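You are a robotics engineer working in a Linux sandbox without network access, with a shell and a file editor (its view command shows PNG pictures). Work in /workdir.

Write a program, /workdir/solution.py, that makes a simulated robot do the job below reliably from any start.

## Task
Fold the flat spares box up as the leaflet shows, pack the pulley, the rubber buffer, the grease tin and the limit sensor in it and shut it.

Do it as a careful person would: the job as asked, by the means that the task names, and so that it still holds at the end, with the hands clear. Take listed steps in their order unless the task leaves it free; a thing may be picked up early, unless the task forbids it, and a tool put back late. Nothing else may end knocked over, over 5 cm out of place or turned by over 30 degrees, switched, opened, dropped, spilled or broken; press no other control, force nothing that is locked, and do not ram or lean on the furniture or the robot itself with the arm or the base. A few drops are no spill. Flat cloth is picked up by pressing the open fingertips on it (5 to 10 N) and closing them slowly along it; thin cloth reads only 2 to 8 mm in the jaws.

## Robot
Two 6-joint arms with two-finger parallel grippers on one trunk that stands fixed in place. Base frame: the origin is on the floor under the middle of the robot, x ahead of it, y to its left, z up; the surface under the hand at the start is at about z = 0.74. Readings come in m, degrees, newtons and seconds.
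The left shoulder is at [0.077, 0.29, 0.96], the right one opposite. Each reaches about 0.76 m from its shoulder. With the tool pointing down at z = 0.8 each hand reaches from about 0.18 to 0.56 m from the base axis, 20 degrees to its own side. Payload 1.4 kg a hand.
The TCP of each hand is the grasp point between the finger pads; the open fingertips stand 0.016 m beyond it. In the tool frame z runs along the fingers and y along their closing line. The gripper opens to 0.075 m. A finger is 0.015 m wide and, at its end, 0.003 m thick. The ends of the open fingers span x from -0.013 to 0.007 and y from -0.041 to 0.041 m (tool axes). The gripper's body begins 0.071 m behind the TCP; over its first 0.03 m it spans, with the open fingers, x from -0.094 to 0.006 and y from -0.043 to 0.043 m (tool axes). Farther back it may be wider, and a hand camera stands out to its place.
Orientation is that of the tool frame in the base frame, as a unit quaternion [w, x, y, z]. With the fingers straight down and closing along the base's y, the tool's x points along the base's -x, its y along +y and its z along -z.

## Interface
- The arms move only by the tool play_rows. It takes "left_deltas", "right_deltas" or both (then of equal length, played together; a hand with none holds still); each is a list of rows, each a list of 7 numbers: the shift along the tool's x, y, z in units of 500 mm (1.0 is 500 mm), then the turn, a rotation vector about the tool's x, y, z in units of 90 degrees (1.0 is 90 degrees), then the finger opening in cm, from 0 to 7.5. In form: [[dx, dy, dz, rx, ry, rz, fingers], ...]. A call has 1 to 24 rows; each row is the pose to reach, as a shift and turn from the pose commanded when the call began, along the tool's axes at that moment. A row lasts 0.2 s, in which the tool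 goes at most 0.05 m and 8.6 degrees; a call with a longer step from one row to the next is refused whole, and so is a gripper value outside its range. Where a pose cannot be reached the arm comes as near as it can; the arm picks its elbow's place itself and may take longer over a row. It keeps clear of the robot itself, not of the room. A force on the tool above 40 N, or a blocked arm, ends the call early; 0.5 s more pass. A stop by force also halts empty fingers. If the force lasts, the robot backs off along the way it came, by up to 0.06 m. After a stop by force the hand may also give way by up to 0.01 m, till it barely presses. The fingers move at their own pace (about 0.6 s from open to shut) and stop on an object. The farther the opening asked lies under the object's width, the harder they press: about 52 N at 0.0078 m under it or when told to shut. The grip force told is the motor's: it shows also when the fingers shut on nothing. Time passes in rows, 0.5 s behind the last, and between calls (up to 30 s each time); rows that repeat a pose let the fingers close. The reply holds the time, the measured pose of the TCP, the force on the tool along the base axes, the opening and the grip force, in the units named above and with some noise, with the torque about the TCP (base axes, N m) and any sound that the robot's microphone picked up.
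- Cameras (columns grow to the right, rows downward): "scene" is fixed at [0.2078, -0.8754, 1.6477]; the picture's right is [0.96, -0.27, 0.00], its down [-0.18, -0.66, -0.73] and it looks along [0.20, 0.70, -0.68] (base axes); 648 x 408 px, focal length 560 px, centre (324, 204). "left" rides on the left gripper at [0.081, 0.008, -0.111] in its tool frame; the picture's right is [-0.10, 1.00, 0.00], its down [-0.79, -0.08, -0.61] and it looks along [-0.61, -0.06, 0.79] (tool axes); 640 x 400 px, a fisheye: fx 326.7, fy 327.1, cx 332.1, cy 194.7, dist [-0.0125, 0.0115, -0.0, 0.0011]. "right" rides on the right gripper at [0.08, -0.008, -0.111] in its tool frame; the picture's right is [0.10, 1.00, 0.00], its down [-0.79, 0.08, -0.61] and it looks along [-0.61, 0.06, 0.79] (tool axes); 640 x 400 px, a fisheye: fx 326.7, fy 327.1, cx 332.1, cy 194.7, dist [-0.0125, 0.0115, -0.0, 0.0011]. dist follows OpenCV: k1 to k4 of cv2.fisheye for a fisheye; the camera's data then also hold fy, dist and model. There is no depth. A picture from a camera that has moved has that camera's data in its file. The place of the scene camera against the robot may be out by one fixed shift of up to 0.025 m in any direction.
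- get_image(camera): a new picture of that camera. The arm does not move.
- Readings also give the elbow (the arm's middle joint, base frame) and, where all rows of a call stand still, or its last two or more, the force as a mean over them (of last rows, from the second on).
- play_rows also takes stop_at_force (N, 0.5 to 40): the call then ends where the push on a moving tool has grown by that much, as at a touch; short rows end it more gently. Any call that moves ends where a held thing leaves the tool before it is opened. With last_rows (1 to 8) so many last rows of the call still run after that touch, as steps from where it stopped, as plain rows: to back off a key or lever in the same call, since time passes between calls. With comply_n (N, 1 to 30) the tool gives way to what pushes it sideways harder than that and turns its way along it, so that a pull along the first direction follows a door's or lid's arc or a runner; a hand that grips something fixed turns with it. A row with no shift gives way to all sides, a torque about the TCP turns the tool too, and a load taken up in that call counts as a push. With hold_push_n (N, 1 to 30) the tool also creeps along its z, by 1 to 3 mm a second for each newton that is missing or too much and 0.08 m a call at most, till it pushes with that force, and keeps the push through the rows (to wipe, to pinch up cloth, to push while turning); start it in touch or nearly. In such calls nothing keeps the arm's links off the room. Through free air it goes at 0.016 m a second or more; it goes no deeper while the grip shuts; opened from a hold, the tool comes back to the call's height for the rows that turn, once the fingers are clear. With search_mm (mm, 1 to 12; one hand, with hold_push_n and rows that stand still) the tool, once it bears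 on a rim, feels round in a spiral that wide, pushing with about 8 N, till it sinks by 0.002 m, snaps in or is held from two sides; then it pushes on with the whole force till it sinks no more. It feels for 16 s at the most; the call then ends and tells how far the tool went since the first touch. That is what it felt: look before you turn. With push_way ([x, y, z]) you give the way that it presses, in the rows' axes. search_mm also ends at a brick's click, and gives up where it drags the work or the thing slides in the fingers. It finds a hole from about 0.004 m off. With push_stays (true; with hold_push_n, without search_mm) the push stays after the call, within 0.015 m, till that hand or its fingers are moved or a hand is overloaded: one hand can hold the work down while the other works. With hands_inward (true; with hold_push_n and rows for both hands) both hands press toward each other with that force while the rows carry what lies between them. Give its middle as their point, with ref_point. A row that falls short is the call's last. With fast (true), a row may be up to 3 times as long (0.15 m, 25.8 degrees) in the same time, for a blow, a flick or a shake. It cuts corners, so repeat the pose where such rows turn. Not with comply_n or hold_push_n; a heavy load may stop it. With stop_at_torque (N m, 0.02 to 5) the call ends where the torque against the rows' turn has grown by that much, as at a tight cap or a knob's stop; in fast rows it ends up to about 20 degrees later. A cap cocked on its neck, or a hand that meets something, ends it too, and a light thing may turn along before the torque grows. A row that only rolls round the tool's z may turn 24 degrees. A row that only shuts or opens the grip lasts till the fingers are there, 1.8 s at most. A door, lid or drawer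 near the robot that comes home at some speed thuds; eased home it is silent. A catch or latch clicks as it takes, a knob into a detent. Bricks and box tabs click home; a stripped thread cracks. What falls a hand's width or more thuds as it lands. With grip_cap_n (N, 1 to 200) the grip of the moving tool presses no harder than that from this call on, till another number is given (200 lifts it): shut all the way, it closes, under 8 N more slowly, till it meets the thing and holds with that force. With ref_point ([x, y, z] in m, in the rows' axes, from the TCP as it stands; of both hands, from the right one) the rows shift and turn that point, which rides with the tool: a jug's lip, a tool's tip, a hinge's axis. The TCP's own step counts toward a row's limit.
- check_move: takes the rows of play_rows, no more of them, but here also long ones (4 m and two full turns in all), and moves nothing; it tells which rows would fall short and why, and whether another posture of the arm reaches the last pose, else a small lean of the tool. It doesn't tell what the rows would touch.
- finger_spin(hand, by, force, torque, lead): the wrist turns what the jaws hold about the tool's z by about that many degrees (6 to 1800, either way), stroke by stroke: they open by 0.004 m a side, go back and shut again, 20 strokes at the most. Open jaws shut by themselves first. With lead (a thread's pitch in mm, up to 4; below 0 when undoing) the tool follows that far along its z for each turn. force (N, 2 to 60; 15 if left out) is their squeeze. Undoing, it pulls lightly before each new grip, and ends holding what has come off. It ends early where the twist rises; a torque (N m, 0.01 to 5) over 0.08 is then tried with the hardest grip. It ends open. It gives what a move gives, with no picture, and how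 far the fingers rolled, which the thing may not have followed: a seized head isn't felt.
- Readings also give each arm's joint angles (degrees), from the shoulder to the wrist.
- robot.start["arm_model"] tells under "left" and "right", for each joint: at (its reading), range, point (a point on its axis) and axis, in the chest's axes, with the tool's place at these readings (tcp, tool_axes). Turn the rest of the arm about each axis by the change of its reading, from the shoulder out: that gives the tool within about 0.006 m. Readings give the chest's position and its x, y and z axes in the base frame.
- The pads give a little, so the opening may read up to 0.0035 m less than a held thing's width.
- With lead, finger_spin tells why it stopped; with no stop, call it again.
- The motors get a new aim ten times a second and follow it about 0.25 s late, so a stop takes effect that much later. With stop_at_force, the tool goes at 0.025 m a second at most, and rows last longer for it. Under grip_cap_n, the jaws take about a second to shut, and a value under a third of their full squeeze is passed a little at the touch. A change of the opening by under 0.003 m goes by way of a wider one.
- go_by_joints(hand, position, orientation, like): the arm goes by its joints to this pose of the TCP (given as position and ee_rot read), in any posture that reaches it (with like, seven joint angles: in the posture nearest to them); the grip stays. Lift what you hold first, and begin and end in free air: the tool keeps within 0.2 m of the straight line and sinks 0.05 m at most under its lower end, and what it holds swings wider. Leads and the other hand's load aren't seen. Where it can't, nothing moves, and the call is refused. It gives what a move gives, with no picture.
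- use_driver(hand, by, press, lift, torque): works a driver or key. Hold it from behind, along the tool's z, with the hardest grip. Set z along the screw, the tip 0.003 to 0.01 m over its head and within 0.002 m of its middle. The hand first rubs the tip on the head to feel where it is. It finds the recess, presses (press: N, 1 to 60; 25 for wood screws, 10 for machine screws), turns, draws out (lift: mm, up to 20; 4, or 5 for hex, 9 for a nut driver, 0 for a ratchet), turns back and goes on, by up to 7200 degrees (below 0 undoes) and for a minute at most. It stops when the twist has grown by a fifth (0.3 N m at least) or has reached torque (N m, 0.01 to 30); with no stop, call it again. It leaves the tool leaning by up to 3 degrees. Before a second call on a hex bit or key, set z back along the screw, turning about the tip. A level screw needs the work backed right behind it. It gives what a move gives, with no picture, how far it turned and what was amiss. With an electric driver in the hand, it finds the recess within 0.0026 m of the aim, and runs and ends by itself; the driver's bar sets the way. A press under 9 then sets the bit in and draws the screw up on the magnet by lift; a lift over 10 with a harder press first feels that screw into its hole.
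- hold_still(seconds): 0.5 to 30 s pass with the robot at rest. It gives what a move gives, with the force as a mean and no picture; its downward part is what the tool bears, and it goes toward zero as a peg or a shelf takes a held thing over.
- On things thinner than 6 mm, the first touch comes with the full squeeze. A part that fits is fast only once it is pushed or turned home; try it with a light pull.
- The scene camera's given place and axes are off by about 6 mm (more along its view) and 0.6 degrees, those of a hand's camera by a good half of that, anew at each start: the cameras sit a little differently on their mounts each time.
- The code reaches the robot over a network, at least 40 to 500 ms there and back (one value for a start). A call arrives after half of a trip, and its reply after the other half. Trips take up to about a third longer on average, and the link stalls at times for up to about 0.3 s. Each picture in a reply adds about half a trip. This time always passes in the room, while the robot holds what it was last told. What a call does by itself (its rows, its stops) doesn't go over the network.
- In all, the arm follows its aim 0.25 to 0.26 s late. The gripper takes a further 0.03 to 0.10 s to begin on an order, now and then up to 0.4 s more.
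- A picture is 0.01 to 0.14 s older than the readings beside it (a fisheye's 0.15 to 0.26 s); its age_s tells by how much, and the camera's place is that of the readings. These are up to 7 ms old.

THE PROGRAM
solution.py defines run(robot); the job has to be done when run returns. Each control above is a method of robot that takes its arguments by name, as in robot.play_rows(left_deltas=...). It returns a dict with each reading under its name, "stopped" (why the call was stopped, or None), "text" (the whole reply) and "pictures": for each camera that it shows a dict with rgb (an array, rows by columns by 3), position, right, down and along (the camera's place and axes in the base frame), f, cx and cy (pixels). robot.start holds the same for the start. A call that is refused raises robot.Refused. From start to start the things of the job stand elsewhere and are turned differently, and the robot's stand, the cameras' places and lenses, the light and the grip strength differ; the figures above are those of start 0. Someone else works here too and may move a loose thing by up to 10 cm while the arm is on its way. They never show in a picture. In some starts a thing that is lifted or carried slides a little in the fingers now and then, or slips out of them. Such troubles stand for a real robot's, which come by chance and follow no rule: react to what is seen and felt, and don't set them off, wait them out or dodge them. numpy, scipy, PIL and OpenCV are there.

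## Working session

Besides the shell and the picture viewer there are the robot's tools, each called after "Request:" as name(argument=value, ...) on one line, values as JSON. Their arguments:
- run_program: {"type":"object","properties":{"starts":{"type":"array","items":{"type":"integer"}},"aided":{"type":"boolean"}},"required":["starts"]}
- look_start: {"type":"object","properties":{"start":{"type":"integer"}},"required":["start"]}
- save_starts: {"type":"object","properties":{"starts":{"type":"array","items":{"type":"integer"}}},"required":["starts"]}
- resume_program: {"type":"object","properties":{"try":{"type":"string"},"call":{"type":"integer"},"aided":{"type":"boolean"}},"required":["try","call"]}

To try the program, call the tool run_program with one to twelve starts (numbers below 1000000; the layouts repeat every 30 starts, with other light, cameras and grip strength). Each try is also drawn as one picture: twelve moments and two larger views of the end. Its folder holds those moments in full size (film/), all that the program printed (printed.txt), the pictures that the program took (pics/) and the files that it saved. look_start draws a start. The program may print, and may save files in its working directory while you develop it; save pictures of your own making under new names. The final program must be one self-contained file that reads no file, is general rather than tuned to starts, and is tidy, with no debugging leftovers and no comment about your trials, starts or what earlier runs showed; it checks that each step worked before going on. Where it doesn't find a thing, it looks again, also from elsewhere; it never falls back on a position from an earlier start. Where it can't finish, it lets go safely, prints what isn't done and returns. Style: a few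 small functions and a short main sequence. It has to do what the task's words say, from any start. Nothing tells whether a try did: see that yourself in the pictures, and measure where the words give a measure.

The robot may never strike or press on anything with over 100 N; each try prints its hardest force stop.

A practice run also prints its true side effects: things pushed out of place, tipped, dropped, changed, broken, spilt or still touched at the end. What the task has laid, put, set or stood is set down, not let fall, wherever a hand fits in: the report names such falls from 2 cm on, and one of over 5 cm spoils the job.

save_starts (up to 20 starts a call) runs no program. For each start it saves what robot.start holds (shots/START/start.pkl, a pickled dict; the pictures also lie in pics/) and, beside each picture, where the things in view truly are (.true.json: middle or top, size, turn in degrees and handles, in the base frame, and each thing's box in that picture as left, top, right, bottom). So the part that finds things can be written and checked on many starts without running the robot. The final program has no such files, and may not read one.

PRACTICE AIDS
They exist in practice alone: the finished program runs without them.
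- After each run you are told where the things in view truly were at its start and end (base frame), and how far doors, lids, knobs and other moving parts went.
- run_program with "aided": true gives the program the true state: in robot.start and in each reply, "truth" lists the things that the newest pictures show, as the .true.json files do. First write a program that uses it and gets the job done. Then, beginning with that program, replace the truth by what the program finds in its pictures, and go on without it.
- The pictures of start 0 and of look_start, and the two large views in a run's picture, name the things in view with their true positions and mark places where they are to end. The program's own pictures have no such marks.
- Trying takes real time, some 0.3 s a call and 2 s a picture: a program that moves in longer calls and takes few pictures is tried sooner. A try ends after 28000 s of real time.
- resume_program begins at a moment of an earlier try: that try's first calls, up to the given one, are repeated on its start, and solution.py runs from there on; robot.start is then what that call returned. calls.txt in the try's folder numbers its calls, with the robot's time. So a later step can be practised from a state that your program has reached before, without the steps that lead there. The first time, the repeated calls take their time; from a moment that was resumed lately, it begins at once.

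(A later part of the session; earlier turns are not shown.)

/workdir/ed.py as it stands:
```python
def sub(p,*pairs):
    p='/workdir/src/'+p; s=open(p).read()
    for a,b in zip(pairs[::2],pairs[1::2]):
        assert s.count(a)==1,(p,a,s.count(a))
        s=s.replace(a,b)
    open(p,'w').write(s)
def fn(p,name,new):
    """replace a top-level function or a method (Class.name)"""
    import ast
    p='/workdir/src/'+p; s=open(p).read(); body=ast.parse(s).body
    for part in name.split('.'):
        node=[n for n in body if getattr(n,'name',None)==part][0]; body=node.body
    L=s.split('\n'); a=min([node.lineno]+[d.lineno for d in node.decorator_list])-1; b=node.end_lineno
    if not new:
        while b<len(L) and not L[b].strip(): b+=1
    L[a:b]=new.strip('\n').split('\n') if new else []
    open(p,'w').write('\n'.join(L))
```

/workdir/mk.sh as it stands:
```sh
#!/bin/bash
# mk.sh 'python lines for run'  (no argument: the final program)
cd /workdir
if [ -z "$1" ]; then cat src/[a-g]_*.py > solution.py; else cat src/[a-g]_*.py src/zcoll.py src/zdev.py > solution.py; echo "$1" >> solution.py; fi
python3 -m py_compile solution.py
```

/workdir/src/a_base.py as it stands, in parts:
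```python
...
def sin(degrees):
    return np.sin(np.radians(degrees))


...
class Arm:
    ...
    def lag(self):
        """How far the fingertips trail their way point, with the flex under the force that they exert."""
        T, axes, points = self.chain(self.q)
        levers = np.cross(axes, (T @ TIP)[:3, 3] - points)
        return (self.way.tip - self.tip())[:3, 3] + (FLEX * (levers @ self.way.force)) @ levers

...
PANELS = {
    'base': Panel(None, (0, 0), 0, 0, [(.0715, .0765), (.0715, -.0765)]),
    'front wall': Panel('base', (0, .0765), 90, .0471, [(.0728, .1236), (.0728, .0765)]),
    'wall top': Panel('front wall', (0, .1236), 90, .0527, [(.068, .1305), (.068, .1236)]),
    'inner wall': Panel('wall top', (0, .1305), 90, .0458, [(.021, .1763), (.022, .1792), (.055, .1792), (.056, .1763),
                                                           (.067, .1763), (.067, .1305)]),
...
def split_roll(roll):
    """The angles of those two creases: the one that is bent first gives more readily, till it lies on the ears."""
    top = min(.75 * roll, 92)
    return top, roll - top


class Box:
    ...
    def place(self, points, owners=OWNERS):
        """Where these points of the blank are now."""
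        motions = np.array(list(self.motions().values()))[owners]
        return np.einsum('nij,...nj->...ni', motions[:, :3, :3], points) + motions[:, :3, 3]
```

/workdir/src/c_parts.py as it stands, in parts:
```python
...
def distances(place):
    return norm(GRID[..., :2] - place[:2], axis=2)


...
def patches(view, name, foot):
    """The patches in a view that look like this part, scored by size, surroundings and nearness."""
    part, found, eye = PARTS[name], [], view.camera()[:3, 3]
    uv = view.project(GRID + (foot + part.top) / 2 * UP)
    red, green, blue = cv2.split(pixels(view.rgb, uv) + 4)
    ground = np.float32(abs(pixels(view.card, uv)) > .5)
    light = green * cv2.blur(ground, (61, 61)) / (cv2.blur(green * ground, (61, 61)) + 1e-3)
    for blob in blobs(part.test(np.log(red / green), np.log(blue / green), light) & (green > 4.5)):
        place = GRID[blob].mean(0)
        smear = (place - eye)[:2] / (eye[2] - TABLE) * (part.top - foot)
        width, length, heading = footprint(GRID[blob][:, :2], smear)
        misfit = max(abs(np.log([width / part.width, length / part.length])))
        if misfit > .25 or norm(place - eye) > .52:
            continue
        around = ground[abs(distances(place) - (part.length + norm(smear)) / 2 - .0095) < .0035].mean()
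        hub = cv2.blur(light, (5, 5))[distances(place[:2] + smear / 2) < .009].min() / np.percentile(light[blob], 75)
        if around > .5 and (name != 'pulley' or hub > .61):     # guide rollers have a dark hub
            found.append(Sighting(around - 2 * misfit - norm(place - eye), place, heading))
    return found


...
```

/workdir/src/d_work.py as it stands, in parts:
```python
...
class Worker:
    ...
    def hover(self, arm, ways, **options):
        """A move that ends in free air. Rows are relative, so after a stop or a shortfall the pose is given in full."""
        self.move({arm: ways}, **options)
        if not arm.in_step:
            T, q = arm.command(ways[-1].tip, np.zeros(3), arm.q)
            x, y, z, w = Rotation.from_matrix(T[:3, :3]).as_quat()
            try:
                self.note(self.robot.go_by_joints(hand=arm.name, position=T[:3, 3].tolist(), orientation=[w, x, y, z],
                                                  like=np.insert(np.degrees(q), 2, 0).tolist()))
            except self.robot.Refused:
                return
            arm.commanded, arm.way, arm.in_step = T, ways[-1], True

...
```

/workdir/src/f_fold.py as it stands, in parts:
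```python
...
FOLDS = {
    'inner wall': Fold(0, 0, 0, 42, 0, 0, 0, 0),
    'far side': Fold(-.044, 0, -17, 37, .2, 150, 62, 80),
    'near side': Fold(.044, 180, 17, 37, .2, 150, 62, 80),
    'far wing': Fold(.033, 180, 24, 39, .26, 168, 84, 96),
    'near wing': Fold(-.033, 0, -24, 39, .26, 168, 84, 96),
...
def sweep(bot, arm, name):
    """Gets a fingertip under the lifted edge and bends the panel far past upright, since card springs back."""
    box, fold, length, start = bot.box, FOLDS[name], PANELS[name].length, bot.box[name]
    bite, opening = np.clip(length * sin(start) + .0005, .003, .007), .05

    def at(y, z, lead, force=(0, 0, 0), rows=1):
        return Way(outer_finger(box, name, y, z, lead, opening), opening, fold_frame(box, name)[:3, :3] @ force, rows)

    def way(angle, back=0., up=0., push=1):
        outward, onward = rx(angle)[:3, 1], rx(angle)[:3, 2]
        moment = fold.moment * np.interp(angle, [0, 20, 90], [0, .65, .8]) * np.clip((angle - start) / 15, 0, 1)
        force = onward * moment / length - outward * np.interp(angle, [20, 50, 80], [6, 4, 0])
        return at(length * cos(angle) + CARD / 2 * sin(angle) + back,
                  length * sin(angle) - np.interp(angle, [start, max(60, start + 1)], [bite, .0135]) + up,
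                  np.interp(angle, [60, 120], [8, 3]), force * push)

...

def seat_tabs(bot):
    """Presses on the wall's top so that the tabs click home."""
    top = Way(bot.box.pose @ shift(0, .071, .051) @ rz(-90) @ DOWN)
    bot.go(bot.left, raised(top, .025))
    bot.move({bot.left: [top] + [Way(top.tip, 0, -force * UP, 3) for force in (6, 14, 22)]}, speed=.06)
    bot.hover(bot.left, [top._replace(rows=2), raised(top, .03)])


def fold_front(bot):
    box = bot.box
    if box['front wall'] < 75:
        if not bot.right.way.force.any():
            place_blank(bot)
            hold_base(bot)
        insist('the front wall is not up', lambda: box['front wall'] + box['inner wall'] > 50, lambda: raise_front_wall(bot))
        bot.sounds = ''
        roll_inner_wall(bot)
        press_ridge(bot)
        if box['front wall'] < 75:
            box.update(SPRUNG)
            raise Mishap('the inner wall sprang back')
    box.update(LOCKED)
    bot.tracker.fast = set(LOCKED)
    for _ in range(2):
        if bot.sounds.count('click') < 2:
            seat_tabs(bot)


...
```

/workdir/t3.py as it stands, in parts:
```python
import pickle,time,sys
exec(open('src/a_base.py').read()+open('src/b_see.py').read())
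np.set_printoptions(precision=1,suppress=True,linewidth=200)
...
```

```bash
cd /workdir; awk '/SAVE square_back_ears/{f=1} f{print} /SAVE pack/{exit}' runs/090_start16/det.txt | cut -c1-210 | head -60; grep -n "out of reach" runs/090_start16/det.txt | tail -5 | cut -c1-220
```

```text
309 == SAVE square_back_ears [330 5 -0] cpu 31
310 pick_up | l [4 70 82] lag[0 -2 3] w40.0 F[0 0 -2] want[0 0 0] | R [-9 -255 198] lag[-0 10 2] w0.0 F[-4 -0 -2] want[0 0 0]
311 pick_up | L [182 35 58] lag[1 0 -0] w75.0 F[0 0 3] want[0 0 0] | r [-9 -256 198] lag[-0 11 2] w0.0 F[-3 0 -4] want[0 0 0]
313 pick_up | L [190 31 4] lag[2 -0 0] w59.6 F[-11 5 2] want[0 0 0] | r [-9 -255 198] lag[-0 10 2] w0.0 F[-3 -0 -2] want[0 0 0]
314 pick_up | L [192 31 4] lag[0 1 0] w39.8 F[-4 2 2] want[0 0 0] | r [-9 -255 198] lag[-0 10 2] w0.0 F[-3 -0 -2] want[0 0 0]
314 pick grease tin left lean20 w39.8 err [-3 -8]
315 carry | L [29 -25 66] lag[-1 -1 1] w39.8 F[4 -4 -2] want[0 0 0] | r [-9 -255 198] lag[-0 10 2] w0.0 F[-1 -0 -2] want[0 0 0]
316 carry l 0.96 d[-1 1 -0]  e[-4 -4 2] 
317 carry | L [26 -22 9] lag[2 -4 -1] w39.8 F[-1 1 5] want[0 0 0] | r [-12 -254 198] lag[-0 10 2] w0.0 F[-2 -1 -1] want[0 0 0]
318 carry | L [31 -24 72] lag[-3 -2 1] w49.6 F[1 -2 -4] want[0 0 0] | r [-12 -254 198] lag[-1 10 2] w0.0 F[-1 -1 -0] want[0 0 0]
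319 pick_up | L [-9 236 199] lag[0 -0 1] w49.6 F[1 -0 -3] want[0 0 0] | r [-12 -254 198] lag[-1 10 2] w0.0 F[-1 0 -1] want[0 0 0]
320 pick_up | l [-10 236 200] lag[1 -0 -0] w49.6 F[0 -1 -2] want[0 0 0] | R [179 -45 62] lag[2 4 -5] w75.0 F[-5 -3 2] want[0 0 0]
322 pick_up | l [-10 236 200] lag[1 -0 -0] w49.6 F[1 0 -2] want[0 0 0] | R [193 -48 15] lag[-3 -1 -11] w44.2 F[-9 -6 10] want[0 0 0]
323 pick_up | l [-10 236 201] lag[1 -0 -1] w49.6 F[1 -0 -2] want[0 0 0] | R [195 -49 17] lag[-5 1 -13] w30.4 F[-2 -1 13] want[0 0 0]
323 pick limit sensor right lean20 w30.4 err [2 -6]
324 carry | l [-10 236 201] lag[1 -0 -1] w49.6 F[2 -1 -1] want[0 0 0] | R [26 21 73] lag[2 5 -6] w0.0 F[6 8 -1] want[0 0 0]
325 carry r 0.97 d[-8 -4 -1]   
326 carry | l [-17 233 201] lag[1 -0 -1] w49.6 F[2 -1 -1] want[0 0 0] | R [27 20 80] lag[1 6 -7] w40.0 F[-7 -7 1] want[0 0 0]
327 look_around | L [24 143 220] lag[-0 -1 -0] w75.0 F[-5 2 -3] want[0 0 0] | R [23 -167 220] lag[-0 10 -0] w74.6 F[3 2 -1] want[0 0 0]
330 pick_up | L [-15 233 200] lag[-1 -1 0] w75.0 F[6 -1 1] want[0 0 0] | r [21 -168 221] lag[2 10 -1] w74.6 F[0 1 -3] want[0 0 0]
331 pick_up | l [-15 233 200] lag[-1 -0 0] w75.0 F[5 -0 1] want[0 0 0] | R [189 -50 62] lag[2 4 -4] w74.6 F[-10 -6 0] want[0 0 0]
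333 pick_up | l [-15 233 200] lag[-1 -0 0] w75.0 F[5 -1 2] want[0 0 0] | R [196 -40 9] lag[1 2 -5] w44.2 F[-1 -1 4] want[0 0 0]
334 pick_up | l [-15 233 200] lag[-1 -1 0] w75.0 F[4 -1 1] want[0 0 0] | R [198 -40 8] lag[-0 2 -4] w21.4 F[-1 -1 1] want[0 0 0]
334 pick limit sensor right lean20 w21.4 err [-2 -5]
335 carry | l [-15 233 200] lag[-1 -0 0] w75.0 F[3 -1 1] want[0 0 0] | R [25 20 73] lag[3 6 -6] w21.4 F[6 7 -2] want[0 0 0]
336 carry r 0.96 d[0 1 -0]   
337 carry | l [-18 234 200] lag[-1 -1 0] w75.0 F[3 -0 0] want[0 0 0] | R [26 23 15] lag[2 3 -7] w21.4 F[0 -0 2] want[0 0 0]
338 carry | l [-18 234 200] lag[-1 -1 0] w75.0 F[2 -1 1] want[0 0 0] | R [26 21 79] lag[2 5 -7] w31.2 F[0 0 -3] want[0 0 0]
339 pick_up | l [-18 234 200] lag[-1 -0 0] w75.0 F[3 -1 0] want[0 0 0] | R [-13 -256 197] lag[-0 10 3] w31.2 F[1 1 -2] want[0 0 0]
340 pick_up | L [200 102 59] lag[0 0 -1] w75.0 F[-6 3 2] want[0 0 0] | r [-13 -257 197] lag[-0 10 3] w31.2 F[-0 -0 -3] want[0 0 0]
342 pick_up | L [206 100 5] lag[0 1 -1] w53.4 F[-2 1 3] want[0 0 0] | r [-13 -257 198] lag[-0 10 2] w31.2 F[2 1 -2] want[0 0 0]
343 pick_up | L [207 100 5] lag[-0 1 -1] w32.8 F[-0 0 3] want[0 0 0] | r [-13 -257 198] lag[-0 10 2] w31.2 F[0 0 -2] want[0 0 0]
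343 pick rubber buffer left lean15 w32.8 err [-3 -8]
344 carry | L [-24 -25 66] lag[-0 -1 1] w32.8 F[5 -7 -2] want[0 0 0] | r [-13 -257 198] lag[-0 10 2] w31.2 F[-0 0 -1] want[0 0 0]
345 carry l 0.98 d[5 2 -0]  e[-4 -3 2] 
346 carry | L [-25 -23 8] lag[1 -3 -1] w32.8 F[-0 1 5] want[0 0 0] | r [-13 -255 198] lag[-0 10 2] w31.2 F[1 0 -1] want[0 0 0]
347 carry | L [-22 -25 71] lag[-2 -1 1] w42.6 F[1 1 -4] want[0 0 0] | r [-13 -255 198] lag[-0 10 2] w31.2 F[1 0 -1] want[0 0 0]
348 pick_up | l [-22 -25 71] lag[-2 -1 1] w42.6 F[0 0 -3] want[0 0 0] | R [-13 -255 198] lag[-0 10 2] w31.2 F[1 0 -1] want[0 0 0]
349 pick_up | L [193 165 57] lag[-1 0 1] w74.6 F[-10 3 1] want[0 0 0] | r [-13 -255 198] lag[-0 10 2] w31.2 F[1 -0 -0] want[0 0 0]
351 pick_up | L [193 163 3] lag[1 1 -0] w55.2 F[-0 0 2] want[0 0 0] | r [-13 -255 198] lag[-0 10 2] w31.2 F[1 1 -0] want[0 0 0]
352 pick_up | L [194 164 3] lag[-0 0 1] w0.0 F[-3 1 2] want[0 0 0] | r [-13 -255 198] lag[-0 10 2] w31.2 F[1 0 -1] want[0 0 0]
353 pick_up | L [195 163 63] lag[-1 0 1] w55.4 F[-1 1 -3] want[0 0 0] | r [-13 -255 198] lag[-0 10 2] w31.2 F[1 0 -1] want[0 0 0]
353 pick pulley None err [0 -7]
354 pick_up | l [193 164 63] lag[1 0 0] w55.4 F[-2 0 -3] want[0 0 0] | R [-13 -255 198] lag[-0 10 2] w31.2 F[1 0 -0] want[0 0 0]
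355 pick_up | L [191 165 57] lag[1 -0 1] w75.0 F[13 -4 -1] want[0 0 0] | r [-13 -255 198] lag[-0 10 2] w31.2 F[0 1 -0] want[0 0 0]
356 pick pulley None err [4 -8]
357 pick_up | l [191 164 57] lag[0 0 1] w75.0 F[13 -4 -1] want[0 0 0] | R [-13 -255 198] lag[-0 10 2] w31.2 F[1 0 -0] want[0 0 0]
358 pick_up | L [240 150 57] lag[1 0 1] w75.0 F[0 -0 3] want[0 0 0] | r [-13 -255 198] lag[-0 10 2] w31.2 F[1 0 -1] want[0 0 0]
360 pick_up | L [248 146 5] lag[1 0 -0] w55.4 F[-6 1 2] want[0 0 0] | r [-13 -255 198] lag[-0 10 2] w31.2 F[2 2 0] want[0 0 0]
361 pick_up | L [250 146 4] lag[-1 1 0] w33.2 F[-8 2 2] want[0 0 0] | r [-13 -255 198] lag[-0 10 2] w31.2 F[1 0 -0] want[0 0 0]
361 pick pulley left lean20 w33.2 err [3 -9]
362 carry | L [-23 28 66] lag[-1 -2 2] w33.2 F[5 -5 -2] want[0 0 0] | r [-13 -255 198] lag[-0 10 2] w31.2 F[1 -1 -1] want[0 0 0]
363 carry l 0.99 d[-2 0 0]   
364 carry | L [-24 29 8] lag[0 -3 -1] w33.2 F[-0 -1 4] want[0 0 0] | r [-16 -254 199] lag[-0 9 1] w31.2 F[0 0 -1] want[0 0 0]
365 carry | L [-22 27 72] lag[-2 -1 -0] w42.8 F[0 -1 -4] want[0 0 0] | r [-16 -254 199] lag[-0 9 1] w31.2 F[0 -0 -2] want[0 0 0]
365 == SAVE pack [333 5 1] cpu 35
```

```bash
cd /workdir; awk '/SAVE fold_front/{f=1} f{print} /SAVE square_back/{exit}' runs/090_start16/det.txt | sed -e 's/| [lL] \[[^|]*//' | cut -c1-200 | tail -62
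```

```text
250 pry | R [-75 -231 10] lag[1 2 4] w22.4 F[-3 3 8] want[0 0 17]
251 pry | R [-87 -261 39] lag[3 1 0] w59.6 F[5 1 -3] want[0 0 0]
252 pry r 0.98 d[-0 1 -0] Nwing=5(6)  
253 pry | R [-85 -229 19] lag[3 1 1] w66.8 F[0 -1 3] want[0 0 0]
254 pry | R [-75 -229 7] lag[4 1 0] w66.8 F[2 2 -0] want[-3 0 0]
255 pry | R [-77 -227 11] lag[1 -1 0] w66.8 F[4 1 -4] want[0 0 0]
256 pry | R [-74 -229 7] lag[3 1 0] w66.8 F[4 3 -4] want[-3 0 0]
257 pry | R [-77 -230 3] lag[3 -1 0] w66.6 F[-3 -3 28] want[-3 0 17]
258 pry | R [-84 -231 2] lag[10 -0 2] w50.0 F[-4 -3 29] want[-2 0 17]
259 pry | R [-85 -231 2] lag[12 0 2] w45.6 F[-5 -2 28] want[-2 0 13]
260 pry | R [-86 -230 3] lag[0 -1 1] w45.6 F[-5 0 25] want[0 0 17]
261 pry | R [-85 -230 15] lag[9 1 -2] w30.2 F[-0 5 13] want[0 0 17]
262 pry | R [-86 -261 38] lag[2 1 1] w59.6 F[5 1 -2] want[0 0 0]
263 pry r 0.98 d[-1 -0 0] Nwing=16(18) e[4 -0 0] 
264 sweep | R [-90 -229 35] lag[2 1 0] w49.8 F[4 2 -3] want[0 0 0]
265 sweep | R [-80 -231 9] lag[4 4 2] w50.2 F[-7 -0 2] want[-6 0 2]
266 sweep | R [-58 -234 29] lag[18 7 3] w50.4 F[-13 -3 6] want[-5 0 -0]
267 sweep | R [-23 -234 22] lag[8 6 2] w50.2 F[-10 -1 4] want[-6 0 3]
268 sweep | R [-20 -233 23] lag[6 5 1] w50.0 F[-9 -1 4] want[-7 0 3]
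269 sweep | R [-14 -234 9] lag[-3 5 0] w49.8 F[-3 -1 15] want[-4 0 9]
270 sweep | R [-55 -228 69] lag[1 0 1] w49.8 F[0 -1 -4] want[0 0 0]
271 sweep r 0.97 d[4 4 1] Nwing=93(91)  
272 lift_edge | R [-35 -283 51] lag[-0 0 1] w59.8 F[0 1 2] want[0 0 0]
273 lift_edge r 0.99 d[-2 1 0] flap=2(0)  
274 pry | R [0 -280 18] lag[-0 -1 0] w66.8 F[-6 -2 2] want[0 0 0]
275 pry | R [-2 -269 5] lag[3 -2 -0] w66.8 F[-2 -2 2] want[0 -3 0]
276 pry | R [-3 -270 2] lag[4 -2 -0] w66.4 F[2 0 21] want[0 -3 17]
277 pry | R [-3 -279 0] lag[4 7 2] w46.2 F[1 -1 21] want[0 -2 17]
278 pry | R [-3 -280 1] lag[4 8 1] w44.4 F[4 -2 17] want[0 -2 13]
279 pry | R [-3 -281 1] lag[4 -2 0] w44.4 F[-0 -2 20] want[0 0 17]
280 pry | R [-3 -281 11] lag[5 5 -0] w32.8 F[1 -3 16] want[0 0 17]
281 pry | R [-35 -289 50] lag[0 6 1] w59.6 F[5 3 -2] want[0 0 0]
282 pry r 0.98 d[0 -4 -1] flap=8(10)  
283 sweep | R [0 -292 29] lag[-0 4 1] w49.8 F[-6 -1 2] want[0 0 0]
284 sweep | R [-2 -279 5] lag[2 1 -1] w50.4 F[-4 -7 4] want[0 -6 1]
285 sweep | R [-2 -249 30] lag[2 8 -1] w50.0 F[-6 -6 2] want[0 -3 -0]
286 sweep | R [-3 -234 28] lag[3 5 -2] w50.2 F[-5 -6 3] want[0 -2 1]
287 sweep | R [-0 -276 57] lag[0 5 1] w49.8 F[2 1 -4] want[0 0 0]
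288 sweep r 0.99 d[1 3 0] flap=56(56)  
289 let_up | r [1 -274 58] lag[1 5 1] w49.8 F[2 1 -4] want[0 0 0]
290 fold_lid_flaps | R [-37 -355 196] lag[-0 10 4] w49.8 F[0 1 -3] want[0 0 0]
290 == SAVE fold_lid_flaps [347 106 2] cpu 29
291 slide_box | R [-37 -356 197] lag[1 10 3] w49.8 F[1 0 -3] want[0 0 0]
292 slide_box | r [-37 -356 197] lag[0 10 3] w49.8 F[1 -1 -2] want[0 0 0]
293 slide_box l 0.98 d[-4 -2 1]   
294 slide_box | r [-36 -358 197] lag[0 10 3] w49.8 F[1 1 -2] want[0 0 0]
295 slide_box | r [-36 -358 197] lag[0 10 3] w49.8 F[1 0 -2] want[0 0 0]
296 slide_box | r [-36 -358 198] lag[0 10 2] w49.8 F[-2 -0 -3] want[0 0 0]
297 crease_back_ear | R [36 -112 76] lag[4 7 -1] w0.0 F[0 0 3] want[0 0 0]
298 crease_back_ear r 0.97 d[-6 -6 -2]   
299 crease_back_ear | R [60 -40 31] lag[0 6 -5] w0.0 F[-6 -4 4] want[-2 -0 0]
300 crease_back_ear | R [31 -74 79] lag[0 5 -3] w0.0 F[-0 1 -5] want[0 0 0]
301 crease_back_ear r 0.98 d[1 3 2] FBE=93(90) e[-5 -5 1] 
302 crease_back_ear | R [-41 -112 78] lag[-1 6 -2] w0.0 F[-6 -1 1] want[0 0 0]
303 crease_back_ear r 0.99 d[-0 -3 1]   
304 crease_back_ear | R [-64 -37 30] lag[4 3 -4] w0.0 F[6 1 -3] want[2 -0 0]
305 crease_back_ear | R [-31 -74 79] lag[0 5 -3] w0.0 F[3 2 -4] want[0 0 0]
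306 crease_back_ear r 0.99 d[5 -3 -2] NBE=90(90)  
307 square_back_ears | R [-15 -256 197] lag[0 11 3] w0.0 F[-2 0 -3] want[0 0 0]
308 release_wall | r [-16 -256 198] lag[1 11 2] w0.0 F[3 1 -1] want[0 0 0]
309 release_wall l 0.98 d[5 1 -2]  e[-5 -3 1] 
309 == SAVE square_back_ears [330 5 -0] cpu 31
```

```bash
cd /workdir; cat > /tmp/e.py <<'E'
from ed import *
sub('f_fold.py','''    """Gets a fingertip under the lifted edge and bends the panel far past upright, since card springs back."""
    box, fold, length, start = bot.box, FOLDS[name], PANELS[name].length, bot.box[name]
    bite, opening = np.clip(length * sin(start) + .0005, .003, .007), .05
''','''    """Gets a fingertip under the lifted edge and bends the panel far past upright, since card springs back.
    A push away from the robot drives the soft arm down, so the hand then keeps more upright and higher."""
    box, fold, length, start = bot.box, FOLDS[name], PANELS[name].length, bot.box[name]
    slant, clearance, deepest = (4.5, .0008, .0085) if 'near' in name else (8, -.0005, .0135)
    bite, opening = np.clip(length * sin(start) - clearance, .003, .007), .05
''','[bite, .0135]','[bite, deepest]','np.interp(angle, [60, 120], [8, 3])','np.interp(angle, [60, 120], [slant, 3])',
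'''    for _ in range(2):
        if bot.sounds.count('click') < 2:
            seat_tabs(bot)
''','''    seat_tabs(bot)
    if bot.sounds.count('click') < 2:
        seat_tabs(bot)
''')
sub('c_parts.py','''        hub = cv2.blur(light, (5, 5))[distances(place[:2] + smear / 2) < .009].min() / np.percentile(light[blob], 75)
        if around > .5 and (name != 'pulley' or hub > .61):     # guide rollers have a dark hub
''','''        hub = cv2.blur(light, (5, 5))[distances(place[:2] + smear / 2) < .009].min()
        is_roller = name == 'pulley' and hub <= .61 * np.percentile(light[blob], 75)     # guide rollers have a dark hub
        if around > .5 and not is_roller:
''')
sub('d_work.py','''        if not arm.in_step:
            T, q''','''        if not arm.in_step or norm(arm.lag()) > .007:
            T, q''')
sub('a_base.py','''    """The angles of those two creases: the one that is bent first gives more readily, till it lies on the ears."""''',
'''    """Shares the inner wall's roll between its two creases: the first gives more readily, till the top lies on the ears."""''')
E
python3 /tmp/e.py; ./mk.sh; python3 -m pyflakes solution.py 2>&1 | head; awk 'length>125' solution.py | wc -l; awk 'length>130' solution.py | wc -l; ./mk.sh 'def run(robot): D.tries=5; dev(robot)'
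```

```text
python3.13: No module named pyflakes
12
4
```

Request:
run_program(starts=[1,3,5,8,15,19,20,21,22,25,27,29], aided=true)

```text
start 1: the program ran to its end; ended at 632 s after 344 calls; force stops 0; side effects: none; picture: runs/091_start1/film.png
truly, at the start (base frame, m): flat spares box middle [0.37, -0.079, 0.741], turned 177.0 degrees; pulley middle [0.557, -0.123, 0.749], turned -35.0 degrees; flat spares box inside top [0.37, -0.08, 0.743], turned 177.0 degrees; rubber buffer middle [0.555, -0.033, 0.749], turned -54.0 degrees; grease tin middle [0.529, 0.134, 0.749], turned -7.0 degrees; limit sensor middle [0.559, -0.208, 0.748], turned -175.0 degrees; flat spares box back wall middle [0.365, -0.179, 0.741], turned to -0.0 degrees (shut 90.0, open 0.0); flat spares box inner wall middle [0.378, 0.075, 0.741], turned to 0.0 degrees (shut 90.0, open 0.0); flat spares box wall top middle [0.377, 0.048, 0.741], turned to -0.0 degrees (shut 90.0, open 0.0); flat spares box right front ear middle [0.281, 0.028, 0.741], turned to -0.0 degrees (shut 90.0, open 0.0); flat spares box front wall middle [0.375, 0.022, 0.741], turned to -0.0 degrees (shut 90.0, open 0.0); flat spares box right back ear middle [0.271, -0.173, 0.741], turned to 0.0 degrees (shut 90.0, open 0.0); flat spares box lid middle [0.361, -0.274, 0.741], turned to 0.0 degrees (shut 90.0, open 0.0); flat spares box left back ear middle [0.46, -0.183, 0.741], turned to 0.0 degrees (shut 90.0, open 0.0); flat spares box right side middle [0.275, -0.074, 0.741], turned to -0.0 degrees (shut 90.0, open 0.0); flat spares box right lid wing middle [0.276, -0.272, 0.741], turned to 0.0 degrees (shut 90.0, open 0.0)
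truly, at the end (base frame, m): flat spares box middle [0.328, -0.001, 0.741], turned 179.0 degrees; flat spares box inside top [0.328, -0.003, 0.743], turned 179.0 degrees; flat spares box wall top middle [0.329, 0.073, 0.789], turned to 85.1 degrees (shut 90.0, open 0.0); orange bridge bar middle [0.35, 0.33, 0.744], turned 0.0 degrees; white guide roller middle [0.425, 0.29, 0.746], turned -90.0 degrees; flat spares box front wall middle [0.329, 0.076, 0.765], turned to 89.4 degrees (shut 90.0, open 0.0); flat spares box inner wall middle [0.329, 0.069, 0.766], turned to 94.0 degrees (shut 90.0, open 0.0); flat spares box back wall middle [0.326, -0.078, 0.765], turned to 87.7 degrees (shut 90.0, open 0.0); flat spares box right back ear middle [0.281, -0.073, 0.765], turned to 90.0 degrees (shut 90.0, open 0.0); brass spacer middle [0.425, 0.365, 0.746], turned -90.0 degrees; white guide roller middle [0.5, 0.29, 0.746], turned -90.0 degrees; flat spares box lid middle [0.328, -0.008, 0.787], turned to 93.5 degrees (shut 90.0, open 0.0); brass spacer middle [0.5, 0.365, 0.746], turned -90.0 degrees; flat spares box right lid wing middle [0.261, -0.004, 0.769], turned to 91.4 degrees (shut 90.0, open 0.0); flat spares box right side middle [0.256, 0.0, 0.765], turned to 89.4 degrees (shut 90.0, open 0.0); flat spares box left side middle [0.4, -0.002, 0.765], turned to 89.4 degrees (shut 90.0, open 0.0)
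truly, parts that move: flat spares box back wall turns from 90 (shut) to 0 (open) degrees: -0 at the start, -1.7 to 90.6 on the way, 87.7 at the end; flat spares box inner wall turns from 90 (shut) to 0 (open) degrees: 0 at the start, -0.2 to 111 on the way, 94 at the end; flat spares box wall top turns from 90 (shut) to 0 (open) degrees: -0 at the start, -0.7 to 89 on the way, 85.1 at the end; flat spares box right front ear turns from 90 (shut) to 0 (open) degrees: -0 at the start, -18.5 to 136.4 on the way, 89.6 at the end; flat spares box front wall turns from 90 (shut) to 0 (open) degrees: -0 at the start, -0.4 to 93.8 on the way, 89.4 at the end; flat spares box right back ear turns from 90 (shut) to 0 (open) degrees: 0 at the start, -18.5 to 172 on the way, 90 at the end; flat spares box lid turns from 90 (shut) to 0 (open) degrees: 0 at the start, -0.4 to 93.5 on the way, 93.5 at the end; flat spares box left back ear turns from 90 (shut) to 0 (open) degrees: 0 at the start, -16.6 to 172 on the way, 89.6 at the end

start 3: the program ran to its end; ended at 595 s after 343 calls; force stops 0; side effects: none; picture: runs/091_start3/film.png
truly, at the start (base frame, m): flat spares box middle [0.415, 0.083, 0.741], turned 167.0 degrees; pulley middle [0.495, 0.298, 0.749], turned -42.0 degrees; flat spares box inside top [0.414, 0.081, 0.743], turned 167.0 degrees; rubber buffer middle [0.544, -0.076, 0.749], turned 112.0 degrees; grease tin middle [0.618, -0.039, 0.749], turned 174.0 degrees; limit sensor middle [0.557, -0.183, 0.748], turned 159.0 degrees; flat spares box right front ear middle [0.345, 0.204, 0.741], turned to -0.0 degrees (shut 90.0, open 0.0); flat spares box right side middle [0.322, 0.104, 0.741], turned to -0.0 degrees (shut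 90.0, open 0.0); orange t-shirt middle [0.51, -0.608, 0.766], its own corners (two of the hem, then the upper outer ends) [[0.455, -0.631, 0.746], [0.48, -0.584, 0.742], [0.519, -0.642, 0.741], [0.508, -0.462, 0.747]], the middle of its top edge [0.549, -0.57, 0.742], 20% lying open; flat spares box front wall middle [0.437, 0.181, 0.741], turned to -0.0 degrees (shut 90.0, open 0.0); flat spares box right back ear middle [0.3, 0.007, 0.741], turned to 0.0 degrees (shut 90.0, open 0.0); flat spares box wall top middle [0.443, 0.207, 0.741], turned to -0.0 degrees (shut 90.0, open 0.0); flat spares box inner wall middle [0.449, 0.233, 0.741], turned to 0.0 degrees (shut 90.0, open 0.0); flat spares box back wall middle [0.392, -0.015, 0.741], turned to -0.0 degrees (shut 90.0, open 0.0); flat spares box left front ear middle [0.53, 0.162, 0.741], turned to -0.0 degrees (shut 90.0, open 0.0); flat spares box left side middle [0.507, 0.062, 0.741], turned to -0.0 degrees (shut 90.0, open 0.0)
truly, at the end (base frame, m): flat spares box middle [0.339, 0.011, 0.741], turned -178.0 degrees; flat spares box inside top [0.339, 0.009, 0.743], turned -178.0 degrees; flat spares box wall top middle [0.336, 0.084, 0.789], turned to 85.8 degrees (shut 90.0, open 0.0); flat spares box front wall middle [0.336, 0.088, 0.765], turned to 89.4 degrees (shut 90.0, open 0.0); flat spares box right front ear middle [0.294, 0.083, 0.765], turned to 89.6 degrees (shut 90.0, open 0.0); flat spares box back wall middle [0.341, -0.067, 0.765], turned to 87.8 degrees (shut 90.0, open 0.0); flat spares box inner wall middle [0.336, 0.08, 0.766], turned to 93.3 degrees (shut 90.0, open 0.0); flat spares box right back ear middle [0.296, -0.064, 0.765], turned to 89.7 degrees (shut 90.0, open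 0.0); white guide roller middle [0.425, 0.39, 0.746], turned -90.0 degrees; orange bridge bar middle [0.35, 0.43, 0.744], turned 0.0 degrees; flat spares box lid middle [0.339, 0.004, 0.787], turned to 93.5 degrees (shut 90.0, open 0.0); flat spares box right lid wing middle [0.272, 0.005, 0.769], turned to 91.2 degrees (shut 90.0, open 0.0); flat spares box right side middle [0.267, 0.009, 0.765], turned to 89.4 degrees (shut 90.0, open 0.0); white guide roller middle [0.5, 0.39, 0.746], turned -90.0 degrees; flat spares box left side middle [0.41, 0.013, 0.765], turned to 89.4 degrees (shut 90.0, open 0.0); brass spacer middle [0.425, 0.465, 0.746], turned -90.0 degrees
truly, parts that move: flat spares box right front ear turns from 90 (shut) to 0 (open) degrees: -0 at the start, -19.8 to 138.7 on the way, 89.6 at the end; flat spares box right side turns from 90 (shut) to 0 (open) degrees: -0 at the start, -0 to 144 on the way, 89.4 at the end; flat spares box front wall turns from 90 (shut) to 0 (open) degrees: -0 at the start, -0.4 to 93.3 on the way, 89.4 at the end; flat spares box right back ear turns from 90 (shut) to 0 (open) degrees: 0 at the start, -19.8 to 172 on the way, 89.7 at the end; flat spares box wall top turns from 90 (shut) to 0 (open) degrees: -0 at the start, -0.6 to 91.2 on the way, 85.8 at the end; flat spares box inner wall turns from 90 (shut) to 0 (open) degrees: 0 at the start, -0.3 to 124.2 on the way, 93.3 at the end; flat spares box back wall turns from 90 (shut) to 0 (open) degrees: -0 at the start, -1.9 to 90.6 on the way, 87.8 at the end; flat spares box left front ear turns from 90 (shut) to 0 (open) degrees: -0 at the start, -12 to 140.6 on the way, 89.6 at the end

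start 5: the program ran to its end; ended at 546 s after 294 calls; force stops 0; side effects: none; picture: runs/091_start5/film.png
truly, at the start (base frame, m): flat spares box middle [0.423, 0.031, 0.741], turned 162.0 degrees; pulley middle [0.536, 0.238, 0.749], turned -7.0 degrees; flat spares box inside top [0.423, 0.029, 0.743], turned 162.0 degrees; rubber buffer middle [0.569, 0.152, 0.749], turned -164.0 degrees; grease tin middle [0.57, 0.308, 0.749], turned 121.0 degrees; limit sensor middle [0.546, -0.119, 0.748], turned -96.0 degrees; flat spares box right back ear middle [0.302, -0.035, 0.741], turned to 0.0 degrees (shut 90.0, open 0.0); flat spares box right lid wing middle [0.282, -0.132, 0.741], turned to 0.0 degrees (shut 90.0, open 0.0); flat spares box back wall middle [0.393, -0.065, 0.741], turned to -0.0 degrees (shut 90.0, open 0.0); flat spares box lid middle [0.364, -0.155, 0.741], turned to 0.0 degrees (shut 90.0, open 0.0); brass spacer middle [0.375, 0.465, 0.746], turned -90.0 degrees; orange bridge bar middle [0.3, 0.43, 0.744], turned 0.0 degrees; black carriage plate middle [0.425, 0.58, 0.77], turned -90.0 degrees; flat spares box right side middle [0.333, 0.06, 0.741], turned to -0.0 degrees (shut 90.0, open 0.0); round spacer middle [0.375, 0.695, 0.746], turned -90.0 degrees; orange bridge bar middle [0.3, 0.73, 0.744], turned 0.0 degrees
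truly, at the end (base frame, m): flat spares box middle [0.342, 0.004, 0.741], turned 180.0 degrees; flat spares box inside top [0.342, 0.002, 0.743], turned 180.0 degrees; flat spares box wall top middle [0.343, 0.077, 0.789], turned to 84.4 degrees (shut 90.0, open 0.0); flat spares box front wall middle [0.343, 0.081, 0.765], turned to 89.4 degrees (shut 90.0, open 0.0); flat spares box right front ear middle [0.3, 0.078, 0.765], turned to 89.6 degrees (shut 90.0, open 0.0); flat spares box inner wall middle [0.343, 0.074, 0.766], turned to 94.7 degrees (shut 90.0, open 0.0); flat spares box back wall middle [0.342, -0.074, 0.765], turned to 87.7 degrees (shut 90.0, open 0.0); flat spares box right back ear middle [0.297, -0.069, 0.765], turned to 89.9 degrees (shut 90.0, open 0.0); white guide roller middle [0.375, 0.39, 0.746], turned -90.0 degrees; white guide roller middle [0.45, 0.39, 0.746], turned -90.0 degrees; orange bridge bar middle [0.3, 0.43, 0.744], turned 0.0 degrees; flat spares box lid middle [0.342, -0.003, 0.787], turned to 93.6 degrees (shut 90.0, open 0.0); flat spares box right side middle [0.271, 0.004, 0.765], turned to 89.4 degrees (shut 90.0, open 0.0); flat spares box right lid wing middle [0.276, 0.0, 0.769], turned to 91.4 degrees (shut 90.0, open 0.0); flat spares box left side middle [0.414, 0.004, 0.765], turned to 89.4 degrees (shut 90.0, open 0.0); brass spacer middle [0.375, 0.465, 0.746], turned -90.0 degrees
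truly, parts that move: flat spares box right back ear turns from 90 (shut) to 0 (open) degrees: 0 at the start, -17 to 172 on the way, 89.9 at the end; flat spares box right lid wing turns from 90 (shut) to 0 (open) degrees: 0 at the start, 0 to 172 on the way, 91.4 at the end; flat spares box back wall turns from 90 (shut) to 0 (open) degrees: -0 at the start, -1.9 to 90.6 on the way, 87.7 at the end; flat spares box lid turns from 90 (shut) to 0 (open) degrees: 0 at the start, -0.6 to 93.6 on the way, 93.6 at the end; flat spares box right side turns from 90 (shut) to 0 (open) degrees: -0 at the start, -0 to 142.8 on the way, 89.4 at the end; flat spares box right front ear turns from 90 (shut) to 0 (open) degrees: -0 at the start, -17.1 to 136.9 on the way, 89.6 at the end; flat spares box lid flap turns from 90 (shut) to 0 (open) degrees: 0 at the start, 0 to 116 on the way, 86.1 at the end; flat spares box left lid wing turns from 90 (shut) to 0 (open) degrees: 0 at the start, 0 to 172 on the way, 91.4 at the end

start 8: the program ran to its end; ended at 833 s after 478 calls; force stops 0; side effects: none; picture: runs/091_start8/film.png
truly, at the start (base frame, m): flat spares box middle [0.369, 0.119, 0.741], turned 140.0 degrees; pulley middle [0.569, 0.212, 0.749], turned -46.0 degrees; flat spares box inside top [0.368, 0.118, 0.743], turned 140.0 degrees; rubber buffer middle [0.572, -0.008, 0.749], turned 84.0 degrees; grease tin middle [0.505, -0.124, 0.749], turned 83.0 degrees; limit sensor middle [0.529, 0.055, 0.748], turned 156.0 degrees; flat spares box right side middle [0.295, 0.18, 0.741], turned to -0.0 degrees (shut 90.0, open 0.0); flat spares box right back ear middle [0.232, 0.103, 0.741], turned to 0.0 degrees (shut 90.0,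 open 0.0); flat spares box back wall middle [0.305, 0.042, 0.741], turned to -0.0 degrees (shut 90.0, open 0.0); flat spares box right front ear middle [0.361, 0.259, 0.741], turned to -0.0 degrees (shut 90.0, open 0.0); flat spares box left lid wing middle [0.307, -0.088, 0.741], turned to 0.0 degrees (shut 90.0, open 0.0); flat spares box lid middle [0.244, -0.031, 0.741], turned to -0.0 degrees (shut 90.0, open 0.0); flat spares box front wall middle [0.433, 0.196, 0.741], turned to -0.0 degrees (shut 90.0, open 0.0); flat spares box lid flap middle [0.186, -0.101, 0.741], turned to 0.0 degrees (shut 90.0, open 0.0); flat spares box wall top middle [0.45, 0.217, 0.741], turned to -0.0 degrees (shut 90.0, open 0.0); flat spares box left side middle [0.442, 0.058, 0.741], turned to -0.0 degrees (shut 90.0, open 0.0)
truly, at the end (base frame, m): flat spares box middle [0.343, 0.003, 0.741], turned 179.0 degrees; flat spares box inside top [0.343, 0.001, 0.743], turned 179.0 degrees; flat spares box wall top middle [0.343, 0.076, 0.789], turned to 81.0 degrees (shut 90.0, open 0.0); flat spares box front wall middle [0.343, 0.079, 0.765], turned to 89.5 degrees (shut 90.0, open 0.0); flat spares box right front ear middle [0.301, 0.077, 0.765], turned to 89.6 degrees (shut 90.0, open 0.0); flat spares box inner wall middle [0.343, 0.072, 0.766], turned to 98.0 degrees (shut 90.0, open 0.0); flat spares box back wall middle [0.342, -0.075, 0.765], turned to 87.4 degrees (shut 90.0, open 0.0); flat spares box right back ear middle [0.296, -0.07, 0.765], turned to 89.6 degrees (shut 90.0, open 0.0); white guide roller middle [0.425, 0.39, 0.746], turned -90.0 degrees; orange bridge bar middle [0.35, 0.43, 0.744], turned 0.0 degrees; flat spares box lid middle [0.342,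 -0.004, 0.787], turned to 94.0 degrees (shut 90.0, open 0.0); white guide roller middle [0.5, 0.39, 0.746], turned -90.0 degrees; flat spares box right side middle [0.271, 0.003, 0.765], turned to 89.4 degrees (shut 90.0, open 0.0); flat spares box right lid wing middle [0.276, -0.001, 0.769], turned to 90.8 degrees (shut 90.0, open 0.0); flat spares box left side middle [0.414, 0.002, 0.765], turned to 89.4 degrees (shut 90.0, open 0.0); brass spacer middle [0.425, 0.465, 0.746], turned -90.0 degrees
truly, parts that move: flat spares box right side turns from 90 (shut) to 0 (open) degrees: -0 at the start, -0 to 142.7 on the way, 89.4 at the end; flat spares box right back ear turns from 90 (shut) to 0 (open) degrees: 0 at the start, -17.1 to 172 on the way, 89.6 at the end; flat spares box back wall turns from 90 (shut) to 0 (open) degrees: -0 at the start, -1.9 to 90.5 on the way, 87.4 at the end; flat spares box right front ear turns from 90 (shut) to 0 (open) degrees: -0 at the start, -17.1 to 135.5 on the way, 89.6 at the end; flat spares box left lid wing turns from 90 (shut) to 0 (open) degrees: 0 at the start, 0 to 172 on the way, 90.8 at the end; flat spares box lid turns from 90 (shut) to 0 (open) degrees: -0 at the start, -0.5 to 94 on the way, 94 at the end; flat spares box front wall turns from 90 (shut) to 0 (open) degrees: -0 at the start, -0.4 to 94.1 on the way, 89.5 at the end; flat spares box lid flap turns from 90 (shut) to 0 (open) degrees: 0 at the start, 0 to 110.6 on the way, 85.7 at the end

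start 15: the program ran to its end; ended at 526 s after 324 calls; force stops 0; side effects: none; picture: runs/091_start15/film.png
truly, at the start (base frame, m): flat spares box middle [0.312, 0.139, 0.741], turned -143.0 degrees; pulley middle [0.542, 0.191, 0.749], turned -101.0 degrees; flat spares box inside top [0.313, 0.138, 0.743], turned -143.0 degrees; rubber buffer middle [0.464, 0.259, 0.749], turned -128.0 degrees; grease tin middle [0.563, 0.017, 0.749], turned -48.0 degrees; limit sensor middle [0.567, 0.109, 0.748], turned 25.0 degrees; flat spares box right back ear middle [0.297, 0.003, 0.741], turned to 0.0 degrees (shut 90.0, open 0.0); flat spares box left front ear middle [0.325, 0.278, 0.741], turned to -0.0 degrees (shut 90.0, open 0.0); flat spares box left side middle [0.387, 0.197, 0.741], turned to -0.0 degrees (shut 90.0, open 0.0); flat spares box right lid wing middle [0.365, -0.07, 0.741], turned to 0.0 degrees (shut 90.0, open 0.0); flat spares box front wall middle [0.251, 0.219, 0.741], turned to -0.0 degrees (shut 90.0, open 0.0); flat spares box wall top middle [0.234, 0.24, 0.741], turned to -0.0 degrees (shut 90.0, open 0.0); flat spares box right side middle [0.236, 0.082, 0.741], turned to -0.0 degrees (shut 90.0, open 0.0); flat spares box inner wall middle [0.218, 0.261, 0.741], turned to 0.0 degrees (shut 90.0, open 0.0); flat spares box back wall middle [0.373, 0.06, 0.741], turned to -0.0 degrees (shut 90.0, open 0.0); white guide roller middle [0.375, 0.39, 0.746], turned -90.0 degrees
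truly, at the end (base frame, m): flat spares box middle [0.353, 0.015, 0.741], turned -178.0 degrees; flat spares box inside top [0.353, 0.013, 0.743], turned -178.0 degrees; flat spares box wall top middle [0.351, 0.088, 0.789], turned to 84.5 degrees (shut 90.0, open 0.0); flat spares box front wall middle [0.35, 0.092, 0.765], turned to 89.4 degrees (shut 90.0, open 0.0); flat spares box right front ear middle [0.308, 0.087, 0.765], turned to 89.6 degrees (shut 90.0, open 0.0); flat spares box inner wall middle [0.351, 0.085, 0.766], turned to 94.6 degrees (shut 90.0, open 0.0); flat spares box back wall middle [0.356, -0.063, 0.765], turned to 87.4 degrees (shut 90.0, open 0.0); white guide roller middle [0.375, 0.39, 0.746], turned -90.0 degrees; flat spares box right back ear middle [0.311, -0.06, 0.765], turned to 89.6 degrees (shut 90.0, open 0.0); orange bridge bar middle [0.3, 0.43, 0.744], turned 0.0 degrees; white guide roller middle [0.45, 0.39, 0.746], turned -90.0 degrees; flat spares box lid middle [0.353, 0.008, 0.787], turned to 93.8 degrees (shut 90.0, open 0.0); flat spares box right side middle [0.281, 0.012, 0.765], turned to 89.4 degrees (shut 90.0, open 0.0); flat spares box right lid wing middle [0.287, 0.008, 0.769], turned to 90.5 degrees (shut 90.0, open 0.0); brass spacer middle [0.375, 0.465, 0.746], turned -90.0 degrees; flat spares box left side middle [0.425, 0.017, 0.765], turned to 89.4 degrees (shut 90.0, open 0.0)
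truly, parts that move: flat spares box right back ear turns from 90 (shut) to 0 (open) degrees: 0 at the start, -21.9 to 172 on the way, 89.6 at the end; flat spares box left front ear turns from 90 (shut) to 0 (open) degrees: -0 at the start, -13.3 to 143.4 on the way, 89.6 at the end; flat spares box left side turns from 90 (shut) to 0 (open) degrees: -0 at the start, -0 to 141.2 on the way, 89.4 at the end; flat spares box right lid wing turns from 90 (shut) to 0 (open) degrees: 0 at the start, 0 to 172 on the way, 90.5 at the end; flat spares box front wall turns from 90 (shut) to 0 (open) degrees: -0 at the start, -0.3 to 94.1 on the way, 89.4 at the end; flat spares box wall top turns from 90 (shut) to 0 (open) degrees: -0 at the start, -1.1 to 90.4 on the way, 84.5 at the end; flat spares box right side turns from 90 (shut) to 0 (open) degrees: -0 at the start, -0 to 144.8 on the way, 89.4 at the end; flat spares box inner wall turns from 90 (shut) to 0 (open) degrees: 0 at the start, 0 to 121.8 on the way, 94.6 at the end

start 19: the program ran to its end; ended at 652 s after 380 calls; force stops 0; side effects: none; picture: runs/091_start19/film.png
truly, at the start (base frame, m): flat spares box middle [0.412, 0.008, 0.741], turned 147.0 degrees; pulley middle [0.624, -0.038, 0.749], turned -108.0 degrees; flat spares box inside top [0.412, 0.006, 0.743], turned 147.0 degrees; rubber buffer middle [0.634, 0.118, 0.749], turned 70.0 degrees; grease tin middle [0.672, -0.112, 0.749], turned 23.0 degrees; limit sensor middle [0.538, -0.208, 0.748], turned 42.0 degrees; flat spares box right front ear middle [0.388, 0.145, 0.741], turned to -0.0 degrees (shut 90.0, open 0.0); flat spares box right side middle [0.332, 0.059, 0.741], turned to -0.0 degrees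 (shut 90.0, open 0.0); flat spares box front wall middle [0.467, 0.092, 0.741], turned to -0.0 degrees (shut 90.0, open 0.0); flat spares box right back ear middle [0.279, -0.025, 0.741], turned to 0.0 degrees (shut 90.0, open 0.0); flat spares box wall top middle [0.481, 0.115, 0.741], turned to -0.0 degrees (shut 90.0, open 0.0); flat spares box inner wall middle [0.496, 0.137, 0.741], turned to -0.0 degrees (shut 90.0, open 0.0); flat spares box lid middle [0.307, -0.157, 0.741], turned to -0.0 degrees (shut 90.0, open 0.0); flat spares box lid flap middle [0.258, -0.233, 0.741], turned to 0.0 degrees (shut 90.0, open 0.0); flat spares box right lid wing middle [0.234, -0.113, 0.741], turned to 0.0 degrees (shut 90.0, open 0.0); flat spares box left lid wing middle [0.377, -0.205, 0.741], turned to 0.0 degrees (shut 90.0, open 0.0)
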